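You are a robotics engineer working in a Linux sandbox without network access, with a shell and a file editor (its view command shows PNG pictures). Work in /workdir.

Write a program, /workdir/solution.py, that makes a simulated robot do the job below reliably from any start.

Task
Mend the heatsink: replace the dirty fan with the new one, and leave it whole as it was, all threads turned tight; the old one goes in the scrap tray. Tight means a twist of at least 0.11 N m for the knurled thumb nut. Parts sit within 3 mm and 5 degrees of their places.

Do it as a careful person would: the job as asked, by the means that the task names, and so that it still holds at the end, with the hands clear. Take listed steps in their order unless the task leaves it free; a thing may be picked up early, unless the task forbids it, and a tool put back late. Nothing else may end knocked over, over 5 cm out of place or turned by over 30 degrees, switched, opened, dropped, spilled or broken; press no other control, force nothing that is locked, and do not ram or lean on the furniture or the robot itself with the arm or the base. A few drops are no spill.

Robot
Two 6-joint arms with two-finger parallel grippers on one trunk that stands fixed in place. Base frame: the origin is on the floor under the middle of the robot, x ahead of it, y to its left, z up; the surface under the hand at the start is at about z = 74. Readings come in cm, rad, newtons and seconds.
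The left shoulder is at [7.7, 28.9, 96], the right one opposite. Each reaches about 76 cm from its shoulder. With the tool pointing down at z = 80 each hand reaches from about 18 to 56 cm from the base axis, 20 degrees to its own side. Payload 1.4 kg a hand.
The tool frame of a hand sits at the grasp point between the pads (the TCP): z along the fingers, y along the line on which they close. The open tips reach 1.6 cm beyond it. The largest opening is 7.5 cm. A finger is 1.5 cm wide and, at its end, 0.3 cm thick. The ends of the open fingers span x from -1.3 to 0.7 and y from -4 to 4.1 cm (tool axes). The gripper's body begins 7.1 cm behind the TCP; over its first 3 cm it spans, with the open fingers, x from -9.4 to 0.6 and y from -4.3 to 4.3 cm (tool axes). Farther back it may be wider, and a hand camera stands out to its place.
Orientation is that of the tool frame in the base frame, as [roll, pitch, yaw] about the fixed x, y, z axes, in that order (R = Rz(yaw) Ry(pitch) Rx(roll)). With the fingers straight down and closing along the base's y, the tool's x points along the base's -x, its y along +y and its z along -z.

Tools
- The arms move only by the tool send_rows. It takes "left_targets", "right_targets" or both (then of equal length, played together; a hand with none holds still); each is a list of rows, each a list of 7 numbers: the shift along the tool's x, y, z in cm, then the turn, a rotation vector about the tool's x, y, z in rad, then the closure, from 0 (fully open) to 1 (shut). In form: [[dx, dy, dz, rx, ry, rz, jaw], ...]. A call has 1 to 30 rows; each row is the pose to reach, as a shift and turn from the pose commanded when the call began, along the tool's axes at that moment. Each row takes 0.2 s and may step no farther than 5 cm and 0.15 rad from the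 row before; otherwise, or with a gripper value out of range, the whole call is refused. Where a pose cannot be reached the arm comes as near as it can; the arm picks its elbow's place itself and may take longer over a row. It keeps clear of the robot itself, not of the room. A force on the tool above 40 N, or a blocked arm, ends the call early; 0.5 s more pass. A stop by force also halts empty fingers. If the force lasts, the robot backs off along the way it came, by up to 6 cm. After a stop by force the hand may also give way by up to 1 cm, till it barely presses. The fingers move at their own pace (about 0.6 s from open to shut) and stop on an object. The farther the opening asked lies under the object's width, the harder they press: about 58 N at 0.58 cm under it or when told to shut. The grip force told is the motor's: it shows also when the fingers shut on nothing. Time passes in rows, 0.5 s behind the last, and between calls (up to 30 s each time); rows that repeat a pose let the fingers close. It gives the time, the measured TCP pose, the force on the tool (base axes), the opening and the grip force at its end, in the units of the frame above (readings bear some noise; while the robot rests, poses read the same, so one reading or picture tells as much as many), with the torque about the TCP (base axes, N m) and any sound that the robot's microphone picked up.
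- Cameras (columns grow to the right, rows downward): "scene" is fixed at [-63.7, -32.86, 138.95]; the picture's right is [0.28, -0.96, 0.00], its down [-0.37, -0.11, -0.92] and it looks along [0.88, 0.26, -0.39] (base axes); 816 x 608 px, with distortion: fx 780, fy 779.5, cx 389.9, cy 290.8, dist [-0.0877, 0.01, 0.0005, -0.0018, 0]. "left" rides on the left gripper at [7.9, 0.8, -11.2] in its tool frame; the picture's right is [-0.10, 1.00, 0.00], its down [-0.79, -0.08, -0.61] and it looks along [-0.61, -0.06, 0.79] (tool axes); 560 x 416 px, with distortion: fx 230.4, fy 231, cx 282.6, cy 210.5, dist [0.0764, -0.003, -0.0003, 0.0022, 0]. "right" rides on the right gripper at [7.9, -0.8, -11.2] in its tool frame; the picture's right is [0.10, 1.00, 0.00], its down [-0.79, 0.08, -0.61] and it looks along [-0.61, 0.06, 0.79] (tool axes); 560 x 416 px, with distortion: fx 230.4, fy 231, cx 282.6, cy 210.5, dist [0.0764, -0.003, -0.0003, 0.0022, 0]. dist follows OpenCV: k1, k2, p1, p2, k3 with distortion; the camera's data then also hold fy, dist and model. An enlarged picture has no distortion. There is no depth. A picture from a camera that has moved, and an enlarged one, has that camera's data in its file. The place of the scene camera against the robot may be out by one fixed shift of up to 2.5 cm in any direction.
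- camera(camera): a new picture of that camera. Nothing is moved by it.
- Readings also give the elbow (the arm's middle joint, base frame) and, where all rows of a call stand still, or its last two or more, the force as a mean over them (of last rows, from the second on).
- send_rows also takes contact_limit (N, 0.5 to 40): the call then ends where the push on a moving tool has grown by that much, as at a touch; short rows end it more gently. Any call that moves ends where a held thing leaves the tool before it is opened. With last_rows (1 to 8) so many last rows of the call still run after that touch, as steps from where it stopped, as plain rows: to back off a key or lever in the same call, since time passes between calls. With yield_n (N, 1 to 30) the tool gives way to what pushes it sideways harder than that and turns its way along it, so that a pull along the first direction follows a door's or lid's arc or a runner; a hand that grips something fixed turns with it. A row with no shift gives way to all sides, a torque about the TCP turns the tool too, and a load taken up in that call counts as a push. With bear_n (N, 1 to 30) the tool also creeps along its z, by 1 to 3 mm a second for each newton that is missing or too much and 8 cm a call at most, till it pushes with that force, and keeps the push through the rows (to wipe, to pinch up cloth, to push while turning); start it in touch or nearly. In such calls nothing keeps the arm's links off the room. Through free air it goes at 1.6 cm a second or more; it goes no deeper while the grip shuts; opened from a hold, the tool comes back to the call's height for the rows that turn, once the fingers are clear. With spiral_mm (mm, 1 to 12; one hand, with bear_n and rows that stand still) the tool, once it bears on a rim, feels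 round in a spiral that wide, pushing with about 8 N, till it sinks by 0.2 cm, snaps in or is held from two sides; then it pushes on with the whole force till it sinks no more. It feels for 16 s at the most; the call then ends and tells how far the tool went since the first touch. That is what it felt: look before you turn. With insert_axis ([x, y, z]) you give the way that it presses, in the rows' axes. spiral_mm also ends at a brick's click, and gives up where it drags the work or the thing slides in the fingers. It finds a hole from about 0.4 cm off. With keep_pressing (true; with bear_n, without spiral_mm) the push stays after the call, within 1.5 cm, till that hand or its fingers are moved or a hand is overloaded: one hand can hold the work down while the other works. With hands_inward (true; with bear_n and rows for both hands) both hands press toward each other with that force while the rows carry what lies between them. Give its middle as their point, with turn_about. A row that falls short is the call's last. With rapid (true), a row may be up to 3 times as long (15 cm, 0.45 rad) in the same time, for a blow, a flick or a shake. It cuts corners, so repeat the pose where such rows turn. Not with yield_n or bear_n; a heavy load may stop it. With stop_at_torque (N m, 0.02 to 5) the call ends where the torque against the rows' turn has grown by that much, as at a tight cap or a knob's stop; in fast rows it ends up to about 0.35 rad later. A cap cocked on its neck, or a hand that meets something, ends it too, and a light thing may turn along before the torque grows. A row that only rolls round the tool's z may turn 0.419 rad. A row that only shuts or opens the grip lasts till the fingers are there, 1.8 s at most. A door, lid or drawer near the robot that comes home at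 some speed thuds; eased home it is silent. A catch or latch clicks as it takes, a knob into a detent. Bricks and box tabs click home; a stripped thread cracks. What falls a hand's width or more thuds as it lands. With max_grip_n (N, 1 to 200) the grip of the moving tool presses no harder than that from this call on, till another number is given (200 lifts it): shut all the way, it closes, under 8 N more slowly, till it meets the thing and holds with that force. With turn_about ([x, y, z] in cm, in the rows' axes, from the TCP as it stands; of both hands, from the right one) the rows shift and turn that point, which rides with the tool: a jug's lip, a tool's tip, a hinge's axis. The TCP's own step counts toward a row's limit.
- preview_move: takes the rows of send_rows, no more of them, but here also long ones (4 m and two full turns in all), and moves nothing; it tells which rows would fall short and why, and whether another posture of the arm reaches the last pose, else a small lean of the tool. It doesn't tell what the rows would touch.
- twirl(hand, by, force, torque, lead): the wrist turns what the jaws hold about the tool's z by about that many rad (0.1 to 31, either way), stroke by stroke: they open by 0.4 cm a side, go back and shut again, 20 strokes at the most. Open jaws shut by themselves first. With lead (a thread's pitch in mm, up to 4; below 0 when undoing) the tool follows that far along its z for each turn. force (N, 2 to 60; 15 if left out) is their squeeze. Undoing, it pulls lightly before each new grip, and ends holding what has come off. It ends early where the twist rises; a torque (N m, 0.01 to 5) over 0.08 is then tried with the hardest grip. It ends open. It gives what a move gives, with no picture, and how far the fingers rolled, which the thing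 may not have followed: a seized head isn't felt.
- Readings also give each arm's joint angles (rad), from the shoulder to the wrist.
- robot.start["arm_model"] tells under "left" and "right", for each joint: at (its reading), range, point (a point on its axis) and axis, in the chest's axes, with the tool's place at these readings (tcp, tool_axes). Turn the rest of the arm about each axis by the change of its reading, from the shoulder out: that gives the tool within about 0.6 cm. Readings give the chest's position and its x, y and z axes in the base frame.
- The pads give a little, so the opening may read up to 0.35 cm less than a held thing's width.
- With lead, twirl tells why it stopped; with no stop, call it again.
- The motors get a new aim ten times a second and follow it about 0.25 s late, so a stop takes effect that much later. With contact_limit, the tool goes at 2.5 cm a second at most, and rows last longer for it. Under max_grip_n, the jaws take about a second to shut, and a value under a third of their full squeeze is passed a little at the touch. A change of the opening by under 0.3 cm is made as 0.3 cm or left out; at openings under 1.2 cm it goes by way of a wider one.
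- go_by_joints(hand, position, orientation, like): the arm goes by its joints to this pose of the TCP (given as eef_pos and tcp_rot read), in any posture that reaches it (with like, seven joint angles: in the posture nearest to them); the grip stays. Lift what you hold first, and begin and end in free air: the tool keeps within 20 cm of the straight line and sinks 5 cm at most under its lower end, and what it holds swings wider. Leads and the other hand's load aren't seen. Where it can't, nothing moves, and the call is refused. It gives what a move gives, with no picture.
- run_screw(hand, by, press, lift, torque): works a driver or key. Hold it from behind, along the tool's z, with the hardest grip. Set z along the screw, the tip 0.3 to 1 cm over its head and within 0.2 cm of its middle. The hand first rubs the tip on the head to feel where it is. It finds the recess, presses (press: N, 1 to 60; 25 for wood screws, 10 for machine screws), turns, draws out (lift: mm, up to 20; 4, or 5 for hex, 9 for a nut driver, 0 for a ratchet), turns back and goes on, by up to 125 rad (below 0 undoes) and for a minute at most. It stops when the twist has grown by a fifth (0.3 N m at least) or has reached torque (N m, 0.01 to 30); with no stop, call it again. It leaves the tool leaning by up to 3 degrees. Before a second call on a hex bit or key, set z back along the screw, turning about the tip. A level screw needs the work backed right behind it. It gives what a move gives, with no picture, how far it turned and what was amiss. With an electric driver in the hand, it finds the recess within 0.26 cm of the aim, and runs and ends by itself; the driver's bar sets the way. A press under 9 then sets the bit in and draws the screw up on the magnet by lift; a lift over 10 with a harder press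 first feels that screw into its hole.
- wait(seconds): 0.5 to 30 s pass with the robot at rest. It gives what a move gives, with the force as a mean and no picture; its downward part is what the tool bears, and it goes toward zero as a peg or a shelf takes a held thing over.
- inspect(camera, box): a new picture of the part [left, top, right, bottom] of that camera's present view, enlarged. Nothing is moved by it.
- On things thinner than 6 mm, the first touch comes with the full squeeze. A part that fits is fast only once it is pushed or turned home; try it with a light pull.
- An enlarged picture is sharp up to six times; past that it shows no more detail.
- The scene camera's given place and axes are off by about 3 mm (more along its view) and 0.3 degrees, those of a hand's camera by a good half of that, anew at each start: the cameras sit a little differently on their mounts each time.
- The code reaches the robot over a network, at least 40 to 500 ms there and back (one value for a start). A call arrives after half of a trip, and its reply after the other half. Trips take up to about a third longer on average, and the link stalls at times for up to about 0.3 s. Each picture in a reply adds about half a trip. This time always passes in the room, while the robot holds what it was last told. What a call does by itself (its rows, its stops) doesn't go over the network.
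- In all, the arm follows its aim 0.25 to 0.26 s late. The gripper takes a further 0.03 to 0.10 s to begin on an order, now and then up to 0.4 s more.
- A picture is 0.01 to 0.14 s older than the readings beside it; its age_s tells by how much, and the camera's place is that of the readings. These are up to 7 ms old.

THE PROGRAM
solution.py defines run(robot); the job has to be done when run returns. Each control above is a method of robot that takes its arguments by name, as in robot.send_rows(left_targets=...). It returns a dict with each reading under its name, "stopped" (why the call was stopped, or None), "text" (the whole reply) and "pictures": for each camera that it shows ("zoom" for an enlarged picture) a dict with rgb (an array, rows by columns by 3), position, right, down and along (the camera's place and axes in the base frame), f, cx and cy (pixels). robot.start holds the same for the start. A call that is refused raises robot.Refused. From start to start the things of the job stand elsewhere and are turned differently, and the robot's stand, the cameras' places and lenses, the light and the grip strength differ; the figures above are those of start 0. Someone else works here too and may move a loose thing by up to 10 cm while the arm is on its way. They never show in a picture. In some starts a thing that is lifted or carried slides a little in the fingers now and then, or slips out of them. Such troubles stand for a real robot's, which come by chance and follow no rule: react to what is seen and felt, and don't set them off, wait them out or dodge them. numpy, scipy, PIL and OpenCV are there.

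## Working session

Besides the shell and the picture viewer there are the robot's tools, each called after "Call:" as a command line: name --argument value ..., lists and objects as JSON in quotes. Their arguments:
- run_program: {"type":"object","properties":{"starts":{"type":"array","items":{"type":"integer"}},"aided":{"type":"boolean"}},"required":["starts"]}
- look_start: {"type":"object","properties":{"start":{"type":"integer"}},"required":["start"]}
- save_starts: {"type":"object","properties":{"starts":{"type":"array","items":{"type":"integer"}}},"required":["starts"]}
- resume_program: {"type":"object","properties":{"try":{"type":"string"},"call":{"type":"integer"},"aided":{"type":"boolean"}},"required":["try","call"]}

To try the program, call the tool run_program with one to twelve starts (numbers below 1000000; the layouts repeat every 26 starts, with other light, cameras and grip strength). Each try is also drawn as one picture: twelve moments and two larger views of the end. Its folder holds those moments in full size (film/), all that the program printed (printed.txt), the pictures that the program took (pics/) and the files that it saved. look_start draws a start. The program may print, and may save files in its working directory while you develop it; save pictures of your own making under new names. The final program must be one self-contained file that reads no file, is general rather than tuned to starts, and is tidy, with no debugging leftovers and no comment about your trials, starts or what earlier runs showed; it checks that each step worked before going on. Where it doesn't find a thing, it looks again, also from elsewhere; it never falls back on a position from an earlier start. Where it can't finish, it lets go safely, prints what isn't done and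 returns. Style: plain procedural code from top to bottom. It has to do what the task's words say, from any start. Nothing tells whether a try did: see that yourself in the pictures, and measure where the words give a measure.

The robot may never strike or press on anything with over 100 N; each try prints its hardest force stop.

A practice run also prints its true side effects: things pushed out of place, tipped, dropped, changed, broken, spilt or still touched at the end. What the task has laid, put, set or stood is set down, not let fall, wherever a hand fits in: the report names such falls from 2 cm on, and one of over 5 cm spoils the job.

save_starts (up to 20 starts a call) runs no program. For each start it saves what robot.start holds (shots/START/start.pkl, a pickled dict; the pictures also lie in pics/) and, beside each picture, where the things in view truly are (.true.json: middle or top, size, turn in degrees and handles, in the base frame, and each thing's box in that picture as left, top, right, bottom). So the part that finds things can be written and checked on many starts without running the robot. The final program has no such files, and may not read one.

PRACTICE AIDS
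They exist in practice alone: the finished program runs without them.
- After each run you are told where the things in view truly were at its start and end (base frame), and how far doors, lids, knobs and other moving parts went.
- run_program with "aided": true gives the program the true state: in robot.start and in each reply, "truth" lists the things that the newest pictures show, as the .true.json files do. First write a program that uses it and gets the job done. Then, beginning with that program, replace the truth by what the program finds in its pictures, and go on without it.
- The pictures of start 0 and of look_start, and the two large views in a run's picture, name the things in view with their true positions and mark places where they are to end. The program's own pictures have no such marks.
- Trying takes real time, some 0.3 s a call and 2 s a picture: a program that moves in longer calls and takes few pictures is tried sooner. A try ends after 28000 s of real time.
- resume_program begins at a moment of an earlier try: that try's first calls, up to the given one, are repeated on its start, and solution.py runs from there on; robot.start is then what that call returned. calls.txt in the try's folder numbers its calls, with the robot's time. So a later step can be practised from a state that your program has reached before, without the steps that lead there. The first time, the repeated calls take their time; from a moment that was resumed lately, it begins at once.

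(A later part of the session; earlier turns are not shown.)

```bash
cd /workdir && cat src/a_geo.py src/b_models.py src/c_vision.py
```

```text
"""Replaces the dirty fan of a heatsink.

The hand cameras find the things by fitting their outlines to the pictures. The two thumb nuts, the guard,
the filter and the dirty fan come off; the fan goes in the scrap tray; the new fan and the other parts go
on, and the nuts are turned tight. Every step is checked by sight or feel, and a step that fails raises
RuntimeError and is tried again from what the cameras then show.

Lengths are in cm; poses are 4 x 4 matrices.
"""
import cv2
import numpy as np
from scipy.spatial.transform import Rotation

rad = np.radians
TABLE = 74.0
# The arms stand on a shelf that overhangs the table.
SHELF_FRONT, SHELF_UNDERSIDE, SHELF_TOP = 16, TABLE + 6, TABLE + 12
HANDS = ('left', 'right')
SQUARE = (0, 90, 180, 270)
# The map of the table is a square of cells.
MAP_MIDDLE, MAP_RADIUS, MAP_CELL = np.array([42, 0, TABLE]), 34, 0.5
MAP_PLACES = MAP_MIDDLE + np.moveaxis(np.mgrid[-68:69, -68:69, 0:1][..., 0], 0, -1) * MAP_CELL
# What is known of the arms and the things.
S = {}


# ---------------------------------------------------------------- poses

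def pose(R=np.eye(3), p=(0, 0, 0)):
    T = np.eye(4)
    T[:3, :3], T[:3, 3] = R, p
    return T


def inv(T):
    return pose(T[:3, :3].T, -T[:3, :3].T @ T[:3, 3])


def rotv(v):
    return cv2.Rodrigues(np.array(v, float))[0]


def logr(R):
    return Rotation.from_matrix(R).as_rotvec()


def rz(degrees):
    return rotv([0, 0, rad(degrees)])


def spin(degrees):
    return pose(rz(degrees))


def app(T, points):
    return np.asarray(points, float) @ T[:3, :3].T + T[:3, 3]


def diff(A, B):
    """Shift and turn, in base axes, that lead from pose B to pose A."""
    return np.r_[A[:3, 3] - B[:3, 3], logr(A[:3, :3] @ B[:3, :3].T)]


def shift(T, step):
    return pose(rotv(step[3:]) @ T[:3, :3], T[:3, 3] + step[:3])


def up(T, z):
    return pose(T[:3, :3], T[:3, 3] + [0, 0, z])


def norm(v):
    return float(np.linalg.norm(v))


def unit(v):
    return v / (np.linalg.norm(v, axis=-1, keepdims=True) + 1e-12)


def wrap(degrees, period=360):
    return (degrees + period / 2) % period - period / 2


def yaw_of(T):
    return np.degrees(np.arctan2(T[1, 0], T[0, 0]))


def lean_of(T):
    return np.degrees(np.arccos(np.clip(T[2, 2], -1, 1)))


def stands(T):
    return lean_of(T) < 45


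def lies(T):
    return 45 <= lean_of(T) < 135


def rigid(axes, place):
    u, _, v = np.linalg.svd(np.array(axes).T)
    return pose(u @ v, place)


def corners(a, b, high, low=0):
    return np.array([(x, y, z) for x in (-a, a) for y in (-b, b) for z in (low, high)], float)


# ---------------------------------------------------------------- outlines of the things
# An outline has one row per edge point: place, direction of the edge, outward direction, and
# polarity (1: brighter outside, -1: darker outside, 0: either) and, for a wire, its radius.
# It depends on the eye's place.


def line(a, b, outward, polarity, n, wire=0):
    a, b = np.array(a, float), np.array(b, float)
    places = a + (b - a) * (np.arange(n)[:, None] + 0.5) / n
    return np.c_[places, np.tile(np.r_[unit(b - a), outward, polarity, wire], (n, 1))]


def circle(centre, radius, polarity, n, wire=0):
    a = (np.arange(n) + 0.5) * 2 * np.pi / n
    c, s = np.cos(a), np.sin(a)
    outward = np.c_[c, s, 0 * a]
    return np.c_[centre + radius * outward, -s, c, 0 * a, outward, np.tile((polarity, wire), (n, 1))]


def rod(eye, core, radius):
    """Both flanks of a round rod that runs along the given core."""
    side = unit(np.cross(core[:, 3:6], eye - core[:, :3]))
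    return np.vstack([np.c_[core[:, :3] + s * radius * side, core[:, 3:6], s * side, core[:, 9:]]
                      for s in (-1, 1)])


def block(eye, a, b, low, high, polarity, n):
    """The level edges that bound a box against its background."""
    edges = []
    for x, y in ((1, 0), (-1, 0), (0, 1), (0, -1)):
        outward, along = np.array([x, y, 0]), np.array([y, x, 0]) * (np.array([a, b, 0]) - 0.4)
        middle = outward * [a, b, 0]
        middle = middle + [0, 0, low if (eye - middle) @ outward > 0 else high]
        edges.append(line(middle - along, middle + along, outward, polarity, n))
    return np.vstack(edges)


def holes(height, radius, polarity, n, wire=0):
    return [circle((x, y, height), radius, polarity, n, wire) for x in (-2.5, 2.5) for y in (-2.5, 2.5)]


def facing(eye, edges):
    return ((eye - edges[:, :3]) * edges[:, 6:9]).sum(1) > 0


def sink_outline(eye):
    """The edges of the base plate that the fins, the pipes and the stack leave in view."""
    edges = block(eye, 7.993, 6.491, 0.394, 1.0, 1, 50)
    for a, b, high in ((4.2, 4.0, 6.0), (6.0, 2.8, 4.5), (3.5, 3.5, 11.3)):
        near, far = ((np.array(c) - edges[:, :3]) / (eye - edges[:, :3] + 1e-9) for c in ((-a, -b, 1), (a, b, high)))
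        edges = edges[np.maximum(near, far).min(1) < np.maximum(np.minimum(near, far).max(1), 0)]
    return edges


def rest_outline(eye):
    return block(eye, 4.5, 9, 0.1, 0.3, 1, 80)


def tray_outline(eye):
    """From close by, the inner rim of a near wall stands in for its foot, which may be out of view."""
    outer, inner = block(eye, 6.5, 6, 0.3, 3.5, 1, 60), block(eye, 6.2, 5.7, 3.5, 3.5, 0, 60)
    return np.where((facing(eye, outer) & (norm(eye) < 24))[:, None], inner, outer)


def frame(eye, high, polarity, n):
    """The edges that bound a square part against its background, from whatever side it is seen."""
    edges = [line(rz(a) @ (3, -2.6, z), rz(a) @ (3, 2.6, z), rz(a) @ (1, 0, s), polarity, n) for a in SQUARE
             for z, s in ((0, -1), (high, 1)) if ((rz(-a) @ eye)[0] > 3) != (s * (eye[2] - z) > 0)]
    for a in SQUARE if abs(eye[2]) < 0.6 * norm(eye) else ():
        if (rz(-a) @ eye > 3)[:2].sum() == 1:
            post = rz(a) @ (2.55, 2.55, 0)
            flanks = rod(eye, line(post, post + (0, 0, high), (0, 0, 0), polarity, int(5 * high)), 0.45)
            edges.append(flanks[flanks[:, 6:9] @ rz(a) @ (1, 1, 0) > 0])
    return edges


def cross(inner, outer, half, height, polarity, n):
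    return [line(rz(a) @ (inner, half * s, height), rz(a) @ (outer, half * s, height), rz(a) @ (0, s, 0), polarity, n)
            for a in SQUARE for s in (-1, 1)]


def fan_outline(eye, label):
    face = 2.51 if eye[2] > 1.25 else 0
    hub = ([circle((0, 0, 2.437), label, -1, 24)] if face
           else [circle((0, 0, 0), 1.26, 0, 16), *cross(1.35, 2.7, 0.17, 0, 0, 5)])
    return np.vstack([*frame(eye, 2.51, 0, 20), circle((0, 0, face), 2.84, 0, 60), *hub, *holes(face, 0.225, 1, 12)])


def filter_outline(eye):
    edges = frame(eye, 0.71, 1, 24)
    if eye[2] > 0:
        return np.vstack([*edges, circle((0, 0, 0.62), 2.683, -1, 48), *cross(0.3, 2.5, 0.1, 0.62, 1, 6),
                          *holes(0.71, 0.225, 1, 8)])
    rim, mesh = circle((0, 0, 0), 2.683, 0, 48), circle((0, 0, 0.53), 2.683, -1, 48)
    bars = np.vstack(cross(0.3, 2.3, 0.11, 0.53, 1, 6))
    bars[~facing(eye, bars), 2] = 0.38
    return np.vstack([*edges, rim, mesh[~facing(eye, mesh)], bars, *holes(0, 0.225, 1, 8)])


def guard_outline(eye):
    rings = [circle((0, 0, 0.735), radius, 0, n, 0.077)
             for radius, n in ((0.597, 16), (1.147, 24), (1.697, 32), (2.247, 32), (2.738, 32))]
    spokes = [line((0.5 * x, 0.5 * y, 0.59), (1.7 * x, 1.7 * y, 0.59), (x, -y, 0), 0, 12, 0.077)
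              for x in (-1, 1) for y in (-1, 1)]
    face, back = (0.168, 0.02) if eye[2] > 0 else (0.02, 0.168)
    eyelets = np.vstack(holes(face, 0.46, 0, 16))
    eyelets[facing(eye, eyelets), 2] = back
    return np.vstack([*rings, *spokes, eyelets, *holes(face, 0.227, 0, 10)])


def nut_outline(eye):
    top, under = circle((0, 0, 1.945), 0.905, 0, 64), circle((0, 0, 1.0), 0.903, 0, 64)
    rim = circle((0, 0, 2.04), 0.83, 0, 48)
    flanks = rod(eye, line((0, 0, 1.1), (0, 0, 1.85), (0, 0, 0), 0, 8), 0.92)
    if eye[2] > 0.3 * norm(eye):
        return np.vstack([top[~facing(eye, top)], under[facing(eye, under)], rim[facing(eye, rim)], flanks])
    foot, stem = circle((0, 0, 0), 0.37, 0, 28), rod(eye, line((0, 0, 0.05), (0, 0, 0.75), (0, 0, 0), 0, 12), 0.39)
    if eye[2] < -0.6 * norm(eye):
        return np.vstack([top[facing(eye, top)], under, foot[::3], circle((0, 0, 0), 0.21, 0, 12), flanks, stem[::4]])
    return np.vstack([rim[facing(eye, rim) != (eye[2] > 2)], under[facing(eye, under)],
                      foot[facing(eye, foot) != (eye[2] < 0)], flanks, stem])


FINGER = np.array([[-4.005, 0.118, -2.648], [-1.639, -0.029, 0.071], [-0.369, -0.059, 1.304],
                   [0.616, -0.031, 1.401], [0.776, 0.115, 1.49], [0.771, 0.644, -1.435], [0.788, 1.99, -4.686]])


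def finger_outline(opening):
    edges = []
    for s in (-1, 1):
        P = (FINGER + [0, opening / 2, 0]) * [1, s, 1]
        for a, side, n in ((0, -1, 16), (1, -1, 10), (2, -1, 8), (4, 1, 16), (5, 1, 20)):
            trim = (P[a + 1] - P[a]) * 0.06
            edges.append(line(P[a] + trim, P[a + 1] - trim, (0, side * s, 0), 1, n))
    return np.vstack(edges)


OUTLINE = {'sink': sink_outline, 'rest': rest_outline, 'tray': tray_outline,
           'new fan': lambda eye: fan_outline(eye, 1.17), 'dirty fan': lambda eye: fan_outline(eye, 1.125),
           'filter': filter_outline, 'guard': guard_outline, 'nut': nut_outline}
# Half sides and height.
SIZE = {'sink': (8, 6.5, 1), 'rest': (4.5, 9, 1.2), 'tray': (6.5, 6, 3.5), 'new fan': (3, 3, 2.5),
        'dirty fan': (3, 3, 2.5), 'filter': (3, 3, 0.7), 'guard': (3, 3, 0.8), 'nut': (0.9, 0.9, 2)}
# The turn, in degrees, after which a thing looks the same again.
TURNS = {'sink': 180, 'rest': 180, 'tray': 180, 'new fan': 90, 'dirty fan': 90, 'filter': 90, 'guard': 90, 'nut': 1}
# Where a thing shows its colour (half sides and height), and the bounds of its blue-to-red ratio.
TINT = {'sink': (7.3, 5.8, 1, 0.55, 1.7), 'rest': (3.5, 6, 0.3, 0.65, 1.7), 'tray': (3, 3, 1.5, 0, 0.48),
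        'new fan': (2.2, 2.2, 2.5, 1.25, 99), 'dirty fan': (2.2, 2.2, 2.5, 0, 0.9)}
# A nut that lies on its side or on its head, in a level frame under the middle of its head.
LYING = pose(rotv([0, np.pi / 2, 0]), (-1.52, 0, 0.9))
HEAD_DOWN = pose(rotv([0, np.pi, 0]), (0, 0, 2))


def tipped(kind, lean, turn=0):
    """A part that leans by so many degrees, in a level frame on the ground under its middle."""
    R = rotv([0, rad(lean), 0]) @ rz(turn)
    box = corners(*SIZE[kind]) @ R.T
    return pose(R, -np.r_[box.mean(0)[:2], box[:, 2].min()])


def restings(kind):
    """The ways in which a part that has fallen may come to rest."""
    if kind == 'nut':
        return [np.eye(4), LYING, HEAD_DOWN]
    return ([tipped(kind, lean) for lean in np.arange(0, 181, 22.5)]
            + [tipped(kind, lean, turn) for lean in (22, 158) for turn in (22, 45, 68)])


# ---------------------------------------------------------------- finding outlines in pictures
# A picture carries 'camera', the camera's pose in the base frame, and 'free', a mask of the pixels
# that the robot's own hand does not cover.

def project(picture, points):
    X = app(inv(picture['camera']), points)
    z = np.maximum(X[..., 2], 0.5)
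    x, y = X[..., 0] / z, X[..., 1] / z
    if 'dist' in picture:
        k1, k2, p1, p2, _ = picture['dist']
        r = np.minimum(x * x + y * y, 4)
        k = 1 + k1 * r + k2 * r * r
        x, y = x * k + 2 * p1 * x * y + p2 * (r + 2 * x * x), y * k + p1 * (r + 2 * y * y) + 2 * p2 * x * y
    return np.stack([picture['cx'] + picture['f'] * x, picture['cy'] + picture.get('fy', picture['f']) * y], -1) - 0.5


def sample(image, uv):
    uv = uv.astype(np.float32)
    return cv2.remap(image, uv[..., 0], uv[..., 1], cv2.INTER_LINEAR, borderMode=cv2.BORDER_CONSTANT)


def cover(picture, solids):
    """A copy of the picture in which the convex solids (lists of points) count as covered."""
    free = picture.get('free', np.ones(picture['rgb'].shape[:2], np.float32)).copy()
    free[:4], free[-4:], free[:, :4], free[:, -4:] = 0, 0, 0, 0
    for points in solids:
        uv = np.clip(project(picture, points), -1e4, 1e4).astype(np.int32)
        cv2.fillConvexPoly(free, cv2.convexHull(uv), 0)
    return dict(picture, free=free)


def shrunk(picture, k):
    """An undistorted picture at k times its size."""
    M = np.float32([[k, 0, (k - 1) / 2], [0, k, (k - 1) / 2]])
    size = tuple(int(k * n) for n in picture['free'].shape[::-1])
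    return dict(picture, rgb=cv2.warpAffine(cv2.GaussianBlur(picture['rgb'], (0, 0), 0.35 / k), M, size),
                free=cv2.warpAffine(picture['free'], M, size), **{key: k * picture[key] for key in ('f', 'cx', 'cy')})


def behind_shelf(eye, places):
    rays = (eye - places) / (eye[2] - places[:, 2:] + 1e-9)
    x, _, z = places.T
    return np.any([(z < level) & (level < eye[2]) & (x + rays[:, 0] * (level - z) < S['shelf'] + 0.6)
                   for level in (SHELF_UNDERSIDE, SHELF_TOP)], 0)


def shown(picture, places):
    free = sample(picture['free'], project(picture, places)[None])[0] > 0.99
    return free & ~behind_shelf(picture['camera'][:3, 3], places)


def visible(picture, T, outline):
    """The outline's points that show: base-frame places, pixels, pixel normals, kinds, and which they are."""
    E = outline(app(inv(T), picture['camera'][:3, 3]))
    places = app(T, E[:, :3])
    uv = project(picture, places)
    along, outward = (project(picture, app(T, E[:, :3] + 0.01 * E[:, k:k + 3])) - uv for k in (3, 6))
    normals = unit(along)[:, ::-1] * [-1, 1]
    normals *= np.where((normals * outward).sum(1) < 0, -1, 1)[:, None]
    keep = shown(picture, places)
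    return places[keep], uv[keep], normals[keep], E[keep, 9:], keep


def part_in_view(picture, T, kind):
    return visible(picture, T, OUTLINE[kind])[4].mean()


def nearest_edges(image, uv, normals, polarity, width, reach):
    """For each point, how many pixels along its normal the best edge lies, and whether there is one.
    A wire is a pair of opposite edges, width pixels to either side."""
    steps = np.arange(-reach - 1, reach + 1.01, 0.5)
    along = (normals[:, ::-1] * [-1, 1])[:, None]
    changes = []
    for side in (-1, 1):
        rays = uv[:, None] + normals[:, None] * (steps + side * width[:, None])[..., None]
        profile = sum(sample(image, rays + k * along) for k in (-2, -1, 0, 1, 2)) / 5
        changes.append(profile[:, 2:] - profile[:, :-2])
    pair = (changes[0] * changes[1]).mean(2) * np.where(width > 0, -1, 1)[:, None]
    slope = np.where(polarity[:, None] == 0, np.sqrt(np.maximum(pair, -0.3 * pair)),
                     changes[0].mean(2) * polarity[:, None])
    peaks = (slope[:, 1:-1] >= slope[:, :-2]) & (slope[:, 1:-1] > slope[:, 2:])
    merit = np.where(peaks, slope[:, 1:-1], 0) * np.exp(-0.5 * (steps[2:-2] / (reach + 0.5)) ** 2)
    row, best = np.arange(len(uv)), merit.argmax(1) + 1
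    a, b, c = slope[row, best - 1], slope[row, best], slope[row, best + 1]
    offset = steps[best + 1] + np.clip(0.25 * (a - c) / np.minimum(a - 2 * b + c, -1e-6), -0.5, 0.5)
    return offset, (merit.max(1) > 0) & (b > 1.2 + 0.015 * profile[row, best + 1].mean(1))


def fit(picture, T, outline, spread, reaches=(8, 6, 4, 3, 2, 2, 1.5)):
    """Draws pose T onto the picture's edges; spread is how far it may be off (cm and rad, base axes).
    Gives the pose, the share of outline points that lie on an edge, and the fit's information matrix."""
    image = cv2.GaussianBlur(picture['rgb'].astype(np.float32), (0, 0), 0.8)
    first, stiffness = T, np.diag(0.5 / np.array(spread) ** 2)
    for reach in reaches:
        places, uv, normals, kinds, _ = visible(picture, T, outline)
        if len(uv) < 30:
            return first, 0.0, np.zeros((6, 6))
        widths = kinds[:, 1] * picture['f'] / app(inv(picture['camera']), places)[:, 2]
        offset, found = nearest_edges(image, uv, normals, kinds[:, 0], widths, reach)
        pull = np.stack([((project(picture, places + 1e-4 * e) - uv) * normals).sum(1) * 1e4 for e in np.eye(3)], 1)
        J = np.c_[pull, np.cross(places - T[:3, 3], pull)]
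        step = np.zeros(6)
        for width in (0.5, 0.35, 0.25, 0.2):
            weight = found / (1 + ((offset - J @ step) / max(width * reach, 0.6)) ** 2) ** 2
            information = (J.T * weight) @ J
            step = np.linalg.solve(information + stiffness, (J.T * weight) @ offset + stiffness @ diff(first, T))
        T = shift(T, step)
    DBG.update(q=uv + normals * offset[:, None], n=normals, J=J, inl=found & (abs(offset - J @ step) < 0.8), uv=uv)
    return T, float((found & (abs(offset - J @ step) < 0.8)).mean()), information


def from_above(picture, centre, radius, cell):
    """The picture redrawn on the level square round centre (rows along x), and which cells it shows."""
    steps = np.arange(-round(radius / cell), round(radius / cell) + 1) * cell
    ground = centre + np.stack(np.meshgrid(steps, steps, [0], indexing='ij'), -1)[:, :, 0]
    uv = project(picture, ground)
    blur = 0.4 * cell * picture['f'] / norm(picture['camera'][:3, 3] - centre)
    image = cv2.GaussianBlur(picture['rgb'].astype(np.float32), (0, 0), max(blur, 0.5))
    ahead = app(inv(picture['camera']), ground)[..., 2] > 2
    return sample(image, uv), (sample(picture['free'], uv) > 0.99) & ahead


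def search(picture, guesses, outline, size, radius, count=4):
    """Slides each guessed pose up to radius over the level; gives the poses that meet most edges."""
    cell = max(size[:2]) / 22
    half = int((np.hypot(*size[:2]) + size[2] * 1.5) / cell)
    eye = picture['camera'][:3, 3]
    level = np.median(app(guesses[0], outline(app(inv(guesses[0]), eye))[:, :3])[:, 2])
    centre = np.r_[app(guesses[0], (0, 0, size[2] / 2))[:2], level]
    image, inside = from_above(picture, centre, radius + half * cell, cell)
    image = np.log(image + 25)
    gx, gy = (cv2.Sobel(image, cv2.CV_32F, 1 - k, k) / 8 for k in (1, 0))
    field = np.dstack([(gx * gx - gy * gy).mean(2), 2 * (gx * gy).mean(2)])
    field /= np.linalg.norm(field, axis=2, keepdims=True) + 0.02 ** 2
    field = cv2.GaussianBlur(field * cv2.erode(np.float32(inside), np.ones((3, 3)))[..., None], (0, 0), 1.0)
    found = []
    for T in guesses:
        E = outline(app(inv(T), eye))
        a, b = (app(T, E[:, :3] + 0.01 * k * E[:, 3:6]) - eye for k in (0, 1))
        a, b = ((eye + p * ((centre[2] - eye[2]) / p[:, 2:]) - centre)[:, :2] / cell for p in (a, b))
        angle = 2 * np.arctan2(*(b - a).T[::-1])
        template = np.zeros((2 * half + 1, 2 * half + 1, 2), np.float32)
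        np.add.at(template, tuple(np.clip(np.round(a).astype(int) + half, 0, 2 * half).T),
                  -np.c_[np.cos(angle), np.sin(angle)] / len(E))
        score = cv2.matchTemplate(field, template, cv2.TM_CCORR)
        i, j = np.nonzero(score >= cv2.dilate(score, np.ones((9, 9))))
        for k in np.argsort(-score[i, j])[:count]:
            step = (np.array([i[k], j[k]]) - (len(score) - 1) / 2) * cell
            found.append((score[i[k], j[k]], shift(T, np.r_[step, 0, 0, 0, 0])))
    found.sort(key=lambda item: -item[0])
    DBG['scores'] = [s for s, _ in found[:count]]
    return [T for _, T in found[:count]]


def has_tint(picture, T, kind):
    if kind not in TINT:
        return True
    a, b, z, low, high = TINT[kind]
    places = app(T, corners(a, b, z, z))
    colours = sample(cv2.blur(picture['rgb'], (3, 3)), project(picture, places)[None])[0][shown(picture, places)] + 3.0
    return len(colours) == 0 or low < np.median(colours[:, 2] / colours[:, 0]) < high


def detect(picture, kind, guesses, radius, spread, count=4):
    """The best fit of a thing within radius of the guessed poses: pose, share and information."""
    outline, best = OUTLINE[kind], (guesses[0], 0.0, None)
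    scale = picture['f'] * max(SIZE[kind][:2]) / norm(picture['camera'][:3, 3] - guesses[0][:3, 3])
    reaches = [max(r * np.clip(scale / 140, 0.5, 1.6), 2) for r in (10, 8, 6, 4, 3, 2, 1)] + [1.5]
    for T in search(picture, guesses, outline, SIZE[kind], radius, count):
        seen, share, information = fit(picture, T, outline, spread, reaches)
        if share > best[1] and part_in_view(picture, seen, kind) > 0.45 and has_tint(picture, seen, kind):
            best = seen, share, information
    return best


def turned(T, kind, span=None):
    """Pose T at turns about the vertical: all that look different, or those within span degrees."""
    leans = abs(T[2, 2]) < 0.95 and (span is None or lies(T))
    period, step = (360, 12) if leans else (TURNS[kind], 4 if kind == 'guard' else 6)
    angles = np.arange(0, period, step) if span is None else step * np.arange(-(span // step), span // step + 1)
    pivot = app(T, (0, 0, 1.5 if kind == 'nut' else SIZE[kind][2] / 2))
    return [pose(rz(a), pivot) @ pose(p=-pivot) @ T for a in angles if abs(a) < period]
DBG = {}
```

```bash
cd /workdir && cat src/d_arm.py
```

```text
# ---------------------------------------------------------------- the arms
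# The arms are not where they read. A Kalman filter learns their errors, and the heatsink's place,
# from every picture of the heatsink's base plate.

JOINTS = [0, 1, 3, 4, 5, 6]
PER_ARM = 36


def reading(reply, hand):
    return pose(Rotation.from_euler('xyz', reply[hand + '_tcp_rot']).as_matrix(), reply[hand + '_eef_pos'])


def camera_pose(picture):
    return rigid([picture['right'], picture['down'], picture['along']], picture['position'])


def setup(robot):
    S.update(robot=robot, errors=np.zeros(2 * PER_ARM + 3), doubt=np.eye(2 * PER_ARM + 3), things={}, detours=[],
             shelf=SHELF_FRONT, bare=np.zeros(MAP_PLACES.shape[:2], bool), clutter=np.zeros(MAP_PLACES.shape[:2]))
    for i, hand in enumerate(HANDS):
        lens, tool = robot.start['pictures'][hand], reading(robot.start, hand)
        mount = inv(tool) @ camera_pose(lens)
        S[hand] = dict(name=hand, model=robot.start['arm_model'][hand], lens=lens, given=mount, mount=mount,
                       columns=np.arange(PER_ARM) + i * PER_ARM, command=tool, adrift=True, width=7.5,
                       load=None, barred=[], way_back=[], looks=0, gauged=False, trained=False)
    note(robot.start)


def note(reply):
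    for hand in HANDS:
        if hand + '_tcp_rot' in reply:
            S[hand].update(read=reading(reply, hand), joints=np.array(reply[hand + '_joint angles'])[JOINTS],
                           opening=reply[hand + '_opening'], twist=reply[hand + '_torque'][2])
    return reply


def call(control, **arguments):
    return note(getattr(S['robot'], control)(**arguments))


def chain(arm, joints):
    """Tool pose, Jacobian, joint axes and points on them at these joint angles."""
    model, T, axes, points = arm['model'], pose(p=(0, 0, 96)), [], []
    for i, angle in zip(JOINTS, joints):
        axis, point = unit(np.array(model['axis'][i])), np.array(model['point'][i])
        axes.append(T[:3, :3] @ axis)
        points.append(app(T, point))
        R = rotv(axis * (angle - model['at'][i]))
        T = T @ pose(R, point - R @ point)
    T, axes, points = T @ rigid(model['tool_axes'], model['tcp']), np.array(axes), np.array(points)
    return T, np.vstack([np.cross(axes, T[:3, 3] - points).T, axes.T]), axes, points


def bearing(arm, place):
    d = place[:2] - np.array(arm['model']['point'][0][:2])
    return np.degrees(np.arctan2(d[1], d[0]))


def heading(arm, T):
    """The tool's turn about the vertical, counted from the side on which the wrist can reach it."""
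    ahead = bearing(arm, T[:3, 3])
    return ahead + wrap(np.degrees(np.arctan2(-T[0, 1], T[1, 1])) - ahead)


def joints_for(arm, T):
    """Joint angles for tool pose T, and how far they keep from their stops (below 0: out of reach)."""
    ahead, sense = bearing(arm, T[:3, 3]), arm['model']['axis'][0][2]
    joints = np.array([sense * rad(ahead), 0.6, 1.3, 1.2, 1.57, sense * rad(ahead - heading(arm, T))])
    low, high = np.array(arm['model']['range'])[JOINTS].T
    for _ in range(20):
        tool, J = chain(arm, joints)[:2]
        miss = diff(T, tool)
        if abs(miss).max() < 1e-3:
            return joints, min(((joints - low) * [1, 1, 0.6, 1, 1, 1]).min(),
                               ((high - joints) * [1, 1, 1, 2, 1, 1.5]).min())
        step = np.linalg.solve(J.T @ J + 1e-9 * np.eye(6), J.T @ miss)
        joints = joints + step * min(1, 0.4 / abs(step).max())
    return joints, -1.0


def lever(offset):
    """How a small shift and turn about a point moves a frame at this offset from it."""
    A = np.eye(6)
    A[:3, 3:] = np.cross(np.eye(3), offset).T
    return A


def sensitivity(arm, joints):
    """How the tool's pose depends on the errors: the joints' offsets, scales and sag, the arm's
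    stand, the tool's seat, and a part that holds only near the present posture."""
    T, J, axes, points = chain(arm, joints)
    middle = [0.5, 0.7, 1.2, 1.3, 1.57, 0]
    sag = (np.cross(points[5] - points, [0, 0, -1.0]) * axes).sum(1)
    F = np.zeros((6, len(S['errors'])))
    F[:, arm['columns']] = np.c_[J * rad(2), J * (joints - middle) * rad(0.2), J * sag * rad(0.06),
                                 lever(T[:3, 3] - [42, 0, 80]) * np.repeat([0.5, rad(0.5)], 3),
                                 np.kron(np.eye(2), T[:3, :3]) * np.repeat([0.05, rad(0.3)], 3),
                                 np.diag([0.1, 0.1, 0.06, rad(0.15), rad(0.15), rad(0.15)])]
    return F, J


def where(arm):
    """The tool's true pose as well as it is known, with the play in the shoulder."""
    F, J = sensitivity(arm, arm['joints'])
    lag = np.linalg.solve(J, diff(arm['command'], arm['read']))[0]
    return shift(arm['read'], F @ S['errors'] - J[:, 0] * rad(0.14) * np.tanh(lag / rad(0.1)))


def aim(arm, T, rounds=2):
    """The command that takes the tool to the true pose T."""
    command = T
    for _ in range(rounds):
        command = shift(T, -sensitivity(arm, joints_for(arm, command)[0])[0] @ S['errors'])
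    return command


def learn(arm, seen, information):
    """Updates the errors and the heatsink's place from the pose in which the heatsink was seen.
    The other things were placed against the heatsink and follow it, unless it has really moved."""
    sink, P = S['things']['sink'], S['doubt']
    miss = diff(seen, sink['pose'])
    H = -lever(sink['pose'][:3, 3] - where(arm)[:3, 3]) @ sensitivity(arm, arm['joints'])[0]
    H[[0, 1, 5], [-3, -2, -1]] = 1, 1, rad(3)
    noise = 0.5 * np.linalg.inv(information + 1e-3 * np.eye(6)) + np.diag([0.01] * 3 + [0.0005] * 3) ** 2
    surprise = miss @ np.linalg.solve(H @ P @ H.T + noise, miss)
    moved = arm['trained'] and (surprise > 40 or P[-1, -1] > 4)
    P[-3:, -3:] += np.eye(3) * (4 if moved else 1e-4)
    gain = P @ H.T @ np.linalg.inv(H @ P @ H.T + noise)
    S['errors'] += gain @ miss
    S['doubt'] = P - gain @ H @ P
    x, y, turn = S['errors'][-3:]
    middle = sink['pose'][:3, 3]
    change = pose(rz(3 * turn), middle + [x, y, 0]) @ pose(p=-middle)
    for thing in [sink] if moved else S['things'].values():
        if not thing['mounted']:
            thing['pose'] = change @ thing['pose']
    S['errors'][-3:] = 0
    S['shelf'] = SHELF_FRONT + where(arm)[0, 3] - arm['read'][0, 3]
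    DBG['learn'] = (miss, surprise)


def path(arm, A, B, step):
    """Poses from A to B, at most step cm and 0.14 rad apart, that keep the wrist off its stop."""
    a, b = heading(arm, A), heading(arm, B)
    level = rz(-a) @ A[:3, :3]
    lean, way = logr(rz(-b) @ B[:3, :3] @ level.T), B[:3, 3] - A[:3, 3]
    n = int(max(norm(way) / step, norm(lean + [0, 0, rad(b - a)]) / 0.14)) + 1
    return [pose(rz(a + (b - a) * s) @ rotv(lean * s) @ level, A[:3, 3] + way * s) for s in np.arange(1, n + 1) / n]


def send(arm, commands, step=3.0, **options):
    """Runs the arm through the commands; raises RuntimeError if it is stopped or falls short."""
    commands = [C for A, B in zip([arm['command']] + commands, commands) for C in path(arm, A, B, step)]
    while commands:
        batch, commands, start, before = commands[:30], commands[30:], arm['command'], arm['joints']
        rows = [inv(arm['command']) @ C for C in batch]
        rows = [np.r_[R[:3, 3], logr(R[:3, :3]), 1 - arm['width'] / 7.5].tolist() for R in rows]
        reply = call('send_rows', **{arm['name'] + '_targets': rows}, **options)
        arm['command'] = batch[-1]
        local, fade = arm['columns'][-6:], np.exp(-0.03 - norm(arm['joints'] - before))
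        S['errors'][local] *= fade
        S['doubt'][local] *= fade
        S['doubt'][:, local] *= fade
        S['doubt'][local, local] += 1 - fade ** 2
        trouble = reply['stopped'] or next((key for key in reply if 'out of reach' in key), None)
        if trouble:
            arm['barred'].append((batch + commands)[-1])
            trail = [start] + batch
            gaps = [norm(diff(C, arm['read']) * [1, 1, 1, 9, 9, 9]) for C in trail]
            back = [C for C, gap in zip(trail[:np.argmin(gaps)], gaps) if gap > 1][-1:]
            arm.update(command=arm['read'], adrift=True, way_back=[] if reply['stopped'] else back)
            raise RuntimeError(trouble)


def move(arm, T, step=0.4):
    send(arm, [aim(arm, T)], step)


def jaws(arm, width, force=200):
    arm['width'] = width
    send(arm, [arm['command']], max_grip_n=force)


def settle(arm, T, tolerance):
    """Takes out what the joints' friction leaves of the way to T."""
    for _ in range(4):
        miss = diff(T, where(arm))
        if norm(miss[:3]) > 1.2:
            arm['barred'].append(arm['command'])
            raise RuntimeError('the hand is held up')
        if norm(miss[:2]) < tolerance and abs(miss[2]) < 1.5 * tolerance:
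            return
        send(arm, [shift(arm['command'], 0.8 * miss)] * 2)


# ---------------------------------------------------------------- getting about

# The room that the robot keeps between a hand and its own body: pairs of balls in the tool's frame.
HAND_BALLS = np.array([(x, s * y, z, radius) for s in (-1, 1) for x, y, z, radius in (
    (-0.4, 3.3, 0.5, 1.5), (-0.5, 3.3, -0.7, 1.6), (-0.7, 3.3, -1.8, 1.8), (-1.8, 3.4, -4.3, 3.2), (-7.5, 4.3, -7, 2.5),
    (-1, 4.6, -6.7, 2.2), (8.5, 1, -11.6, 2.4), (-4.2, 0, -15, 3.8), (-4.3, 0, -23, 4.5))])


def place_of(name):
    thing = S['things'][name]
    return S['things']['sink']['pose'] @ thing['pose'] if thing['mounted'] else thing['pose']


def kind_of(name):
    return 'nut' if 'nut' in name else name


def solid(name, T, margin=0.0):
    a, b, high = SIZE[kind_of(name)]
    return app(T, corners(a + margin, b + margin, high + margin, -margin))


def pinch(point, yaw, tilt):
    """The tool leaning by tilt degrees, with the lowest corners of its fingers level with the point."""
    t = rad(tilt)
    low = max(1.58 * np.cos(t) + 0.7 * np.sin(t), 1.5 * np.cos(t) - 0.45 * np.sin(t))
    return pose(rz(yaw) @ rotv([0, -t, 0]) @ np.diag([-1.0, 1, -1]), point + rz(yaw) @ [-0.12 - 0.01 * tilt, 0, low])


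def over(T, z):
    """The tool z cm higher than at T, in the plane of its fingers."""
    return shift(T, np.r_[z * unit([0, 0, 1] - T[2, 1] * T[:3, 1]), 0, 0, 0])


def hand_points(width):
    """Points on the fingers, the gripper's body, the wrist and the camera, in the tool's frame."""
    fingers = ((0.7, 1.55, 0.3), (-0.45, 1.45, 0.3), (0.7, 0, 0.4), (-1.65, 0, 0.4), (0.7, -2.2, 1),
               (-3.6, -2.2, 1), (0.7, -4.7, 2), (-3, -4.7, 2), (-6.2, -4.7, 2), (-9.7, -5.4, 2))
    camera = ((3.5, -12), (6.2, -12.3), (9.6, -9.7), (11.3, -11.9))
    return np.array([(x, s * (width / 2 + thick), z) for s in (-1, 1) for x, z, thick in fingers]
                    + [(x, y, z) for x in (-9.4, -7, -4.4, -2, 0.6) for y in np.linspace(-4.6, 4.6, 5)
                       for z in (-7.1, -11)]
                    + [(x, y, z) for x in (-8, 0) for y in (-4, 0, 4) for z in (-15, -19, -23)]
                    + [(x, y, z) for x, z in camera for y in (-3, 0, 3)])


def rise_needed(T, points, skip=(), gap=0.8):
    """How much higher than T the points must be to clear the things by gap."""
    need = 0.0
    for name, thing in S['things'].items():
        if name not in skip and not thing['mounted'] and name not in (S['left']['load'], S['right']['load']):
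            local = app(inv(pose(rz(yaw_of(thing['pose'])), thing['pose'][:3, 3])) @ T, points)
            box = (*SIZE[kind_of(name)][:2], solid(name, thing['pose'])[:, 2].max() - thing['pose'][2, 3])
            for a, b, high in [(8, 6.5, 1), (6, 4.2, 5.8), (3.4, 3.4, 11.6)] if name == 'sink' else [box]:
                over = (abs(local[:, 0]) < a + gap) & (abs(local[:, 1]) < b + gap)
                need = max(need, high + gap - local[over, 2].min(initial=99))
    return need


def into_clutter(places):
    """How deep the places may lie in things that are on the table but not part of the job."""
    cells = np.clip((places - MAP_PLACES[0, 0])[:, :2] / MAP_CELL, 0, len(MAP_PLACES) - 1).astype(int)
    return (TABLE + S['clutter'][tuple(cells.T)] - places[:, 2])[places[:, 2] > TABLE + 2].max(initial=0)


def into_shelf(arm, command, gap, passing=False):
    """How far the hand and its load reach past the front of the robot's shelf.
    A hand that is passing up or down has to keep out from under it, too."""
    balls = HAND_BALLS
    if arm['load']:
        balls = np.vstack([balls, np.c_[solid(arm['load'], arm['held']), np.full(8, 0.5)]])
    x, _, z = app(command, balls[:, :3]).T
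    beside = np.maximum(z - SHELF_TOP, 0 if passing else np.maximum(SHELF_UNDERSIDE - z, 0))
    room = (balls[:, 3] + gap) ** 2 - beside ** 2
    return (SHELF_FRONT + np.sqrt(abs(room)) - x)[room > 0].max(initial=0)


def before_shelf(arm, T, passing=True):
    """T, drawn out from the shelf as far as needed, and in the plane of the fingers if that leads out."""
    way = np.cross(T[:3, 1], [0, 0, 1])
    way = way / way[0] if abs(way[0]) > 0.5 else np.array([1, 0, 0])
    return shift(T, np.r_[into_shelf(arm, aim(arm, T), 1.3 if passing else 0.3, passing) * way, 0, 0, 0])


def effort(arm, T, width, skip=(), rise=0.0):
    """The cost of working at T and up to rise above it; 30 or more: it collides or is out of reach."""
    if T[2, 2] > 0.35 or abs(T[2, 1]) > 0.75:
        return 200
    command = aim(arm, T, 1)
    margin = min(joints_for(arm, up(command, z))[1] for z in {0.0, rise})
    points = hand_points(width)
    hit = rise_needed(T, points, skip) + into_shelf(arm, command, 0)
    barred = any(norm(diff(command, B) * [1, 1, 0.3, 9, 9, 9]) < 2.2 for B in arm['barred'])
    grounded = app(T, points)[:, 2].min() < TABLE - 0.25
    return (100 * (margin < 0.08 or grounded) + 30 * (hit > 0) + 10 * hit + 50 * barred + 10 * max(0, 0.45 - margin)
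            + abs(heading(arm, T) - bearing(arm, T[:3, 3])) / 150 + max(0, 17 - (T @ arm['mount'])[0, 3]) / 3
            + 4 * into_shelf(arm, command, 0.8, True) + min(3 * into_clutter(app(T, points)), 20))


def eased(arm, T):
    """T, leaned outward as far as it takes to keep the wrist off its stop."""
    outward = rz(bearing(arm, T[:3, 3])) @ [0, -1, 0]
    leaning = (shift(T, np.r_[0, 0, 0, rad(a) * outward]) for a in range(0, 41, 4))
    return next((L for L in leaning if joints_for(arm, L)[1] > 0.1), T)


def lift(arm):
    send(arm, [eased(arm, before_shelf(arm, up(arm['command'], z), z > 2)) for z in (1.0, 2.0, 3.0)], 0.6)


def anchor(arm):
    """Rows count from the last command, so a hand that was stopped or kept back is given that pose outright."""
    try:
        call('go_by_joints', hand=arm['name'], position=arm['command'][:3, 3].tolist(),
             orientation=Rotation.from_matrix(arm['command'][:3, :3]).as_euler('xyz').tolist(),
             like=np.insert(arm['joints'], 2, 0).tolist())
        arm['adrift'] = False
    except S['robot'].Refused:
        arm['adrift'] = True


def go(arm, T, width=None):
    """Goes up, over whatever is in the way, and down to T."""
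    def over_shelf(X):
        command = aim(arm, X, 1)
        return next(z for z in range(40) if not into_shelf(arm, up(command, z), 1.2, True))

    arm['adrift'] |= norm(diff(arm['read'], arm['command'])[:2]) > 0.45
    start, points = where(arm), hand_points(max(arm['opening'], width or 0))
    if arm['load']:
        points = np.vstack([points, solid(arm['load'], arm['held'])])
    way = [start] + path(arm, start, T, 1.5)
    z = np.array([X[2, 3] + max(rise_needed(X, points, gap=1.5), over_shelf(X)) for X in way])
    z = np.max([z, np.r_[z[1:], 0], np.r_[0, z[:-1]]], 0)
    z = np.minimum(np.maximum.accumulate(z), np.maximum.accumulate(z[::-1])[::-1])
    commands = [eased(arm, aim(arm, up(X, height - X[2, 3]))) for X, height in zip(way, z)]
    if z[0] > start[2, 3] + 0.3 or arm['adrift']:
        send(arm, commands[:1], 1.0)
    if arm['adrift']:
        anchor(arm)
    if width is not None:
        arm['width'] = width
    send(arm, commands[1:] + [eased(arm, aim(arm, T))] * 3, 1.8)


def glide(arm, T):
    """Takes a hand that is high above the table to T, turning all its joints evenly."""
    postures = np.linspace(arm['joints'], joints_for(arm, aim(arm, T))[0], 12)[1:-1]
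    send(arm, [chain(arm, joints)[0] for joints in postures] + [aim(arm, T)] * 3, 1.8)


def park(arm):
    home, tool = pinch(np.array([27, 37 if arm['name'] == 'left' else -37, TABLE + 26]), 0, 0), where(arm)
    if tool[2, 3] > TABLE + 27 and lean_of(tool) < 145:
        glide(arm, home)
    elif norm(diff(tool, home)[:3]) > 4:
        go(arm, home)


def other_arm(arm):
    return S['left' if arm['name'] == 'right' else 'right']


def travel(arm, T, width=None):
    park(other_arm(arm))
    go(arm, T, width)
```

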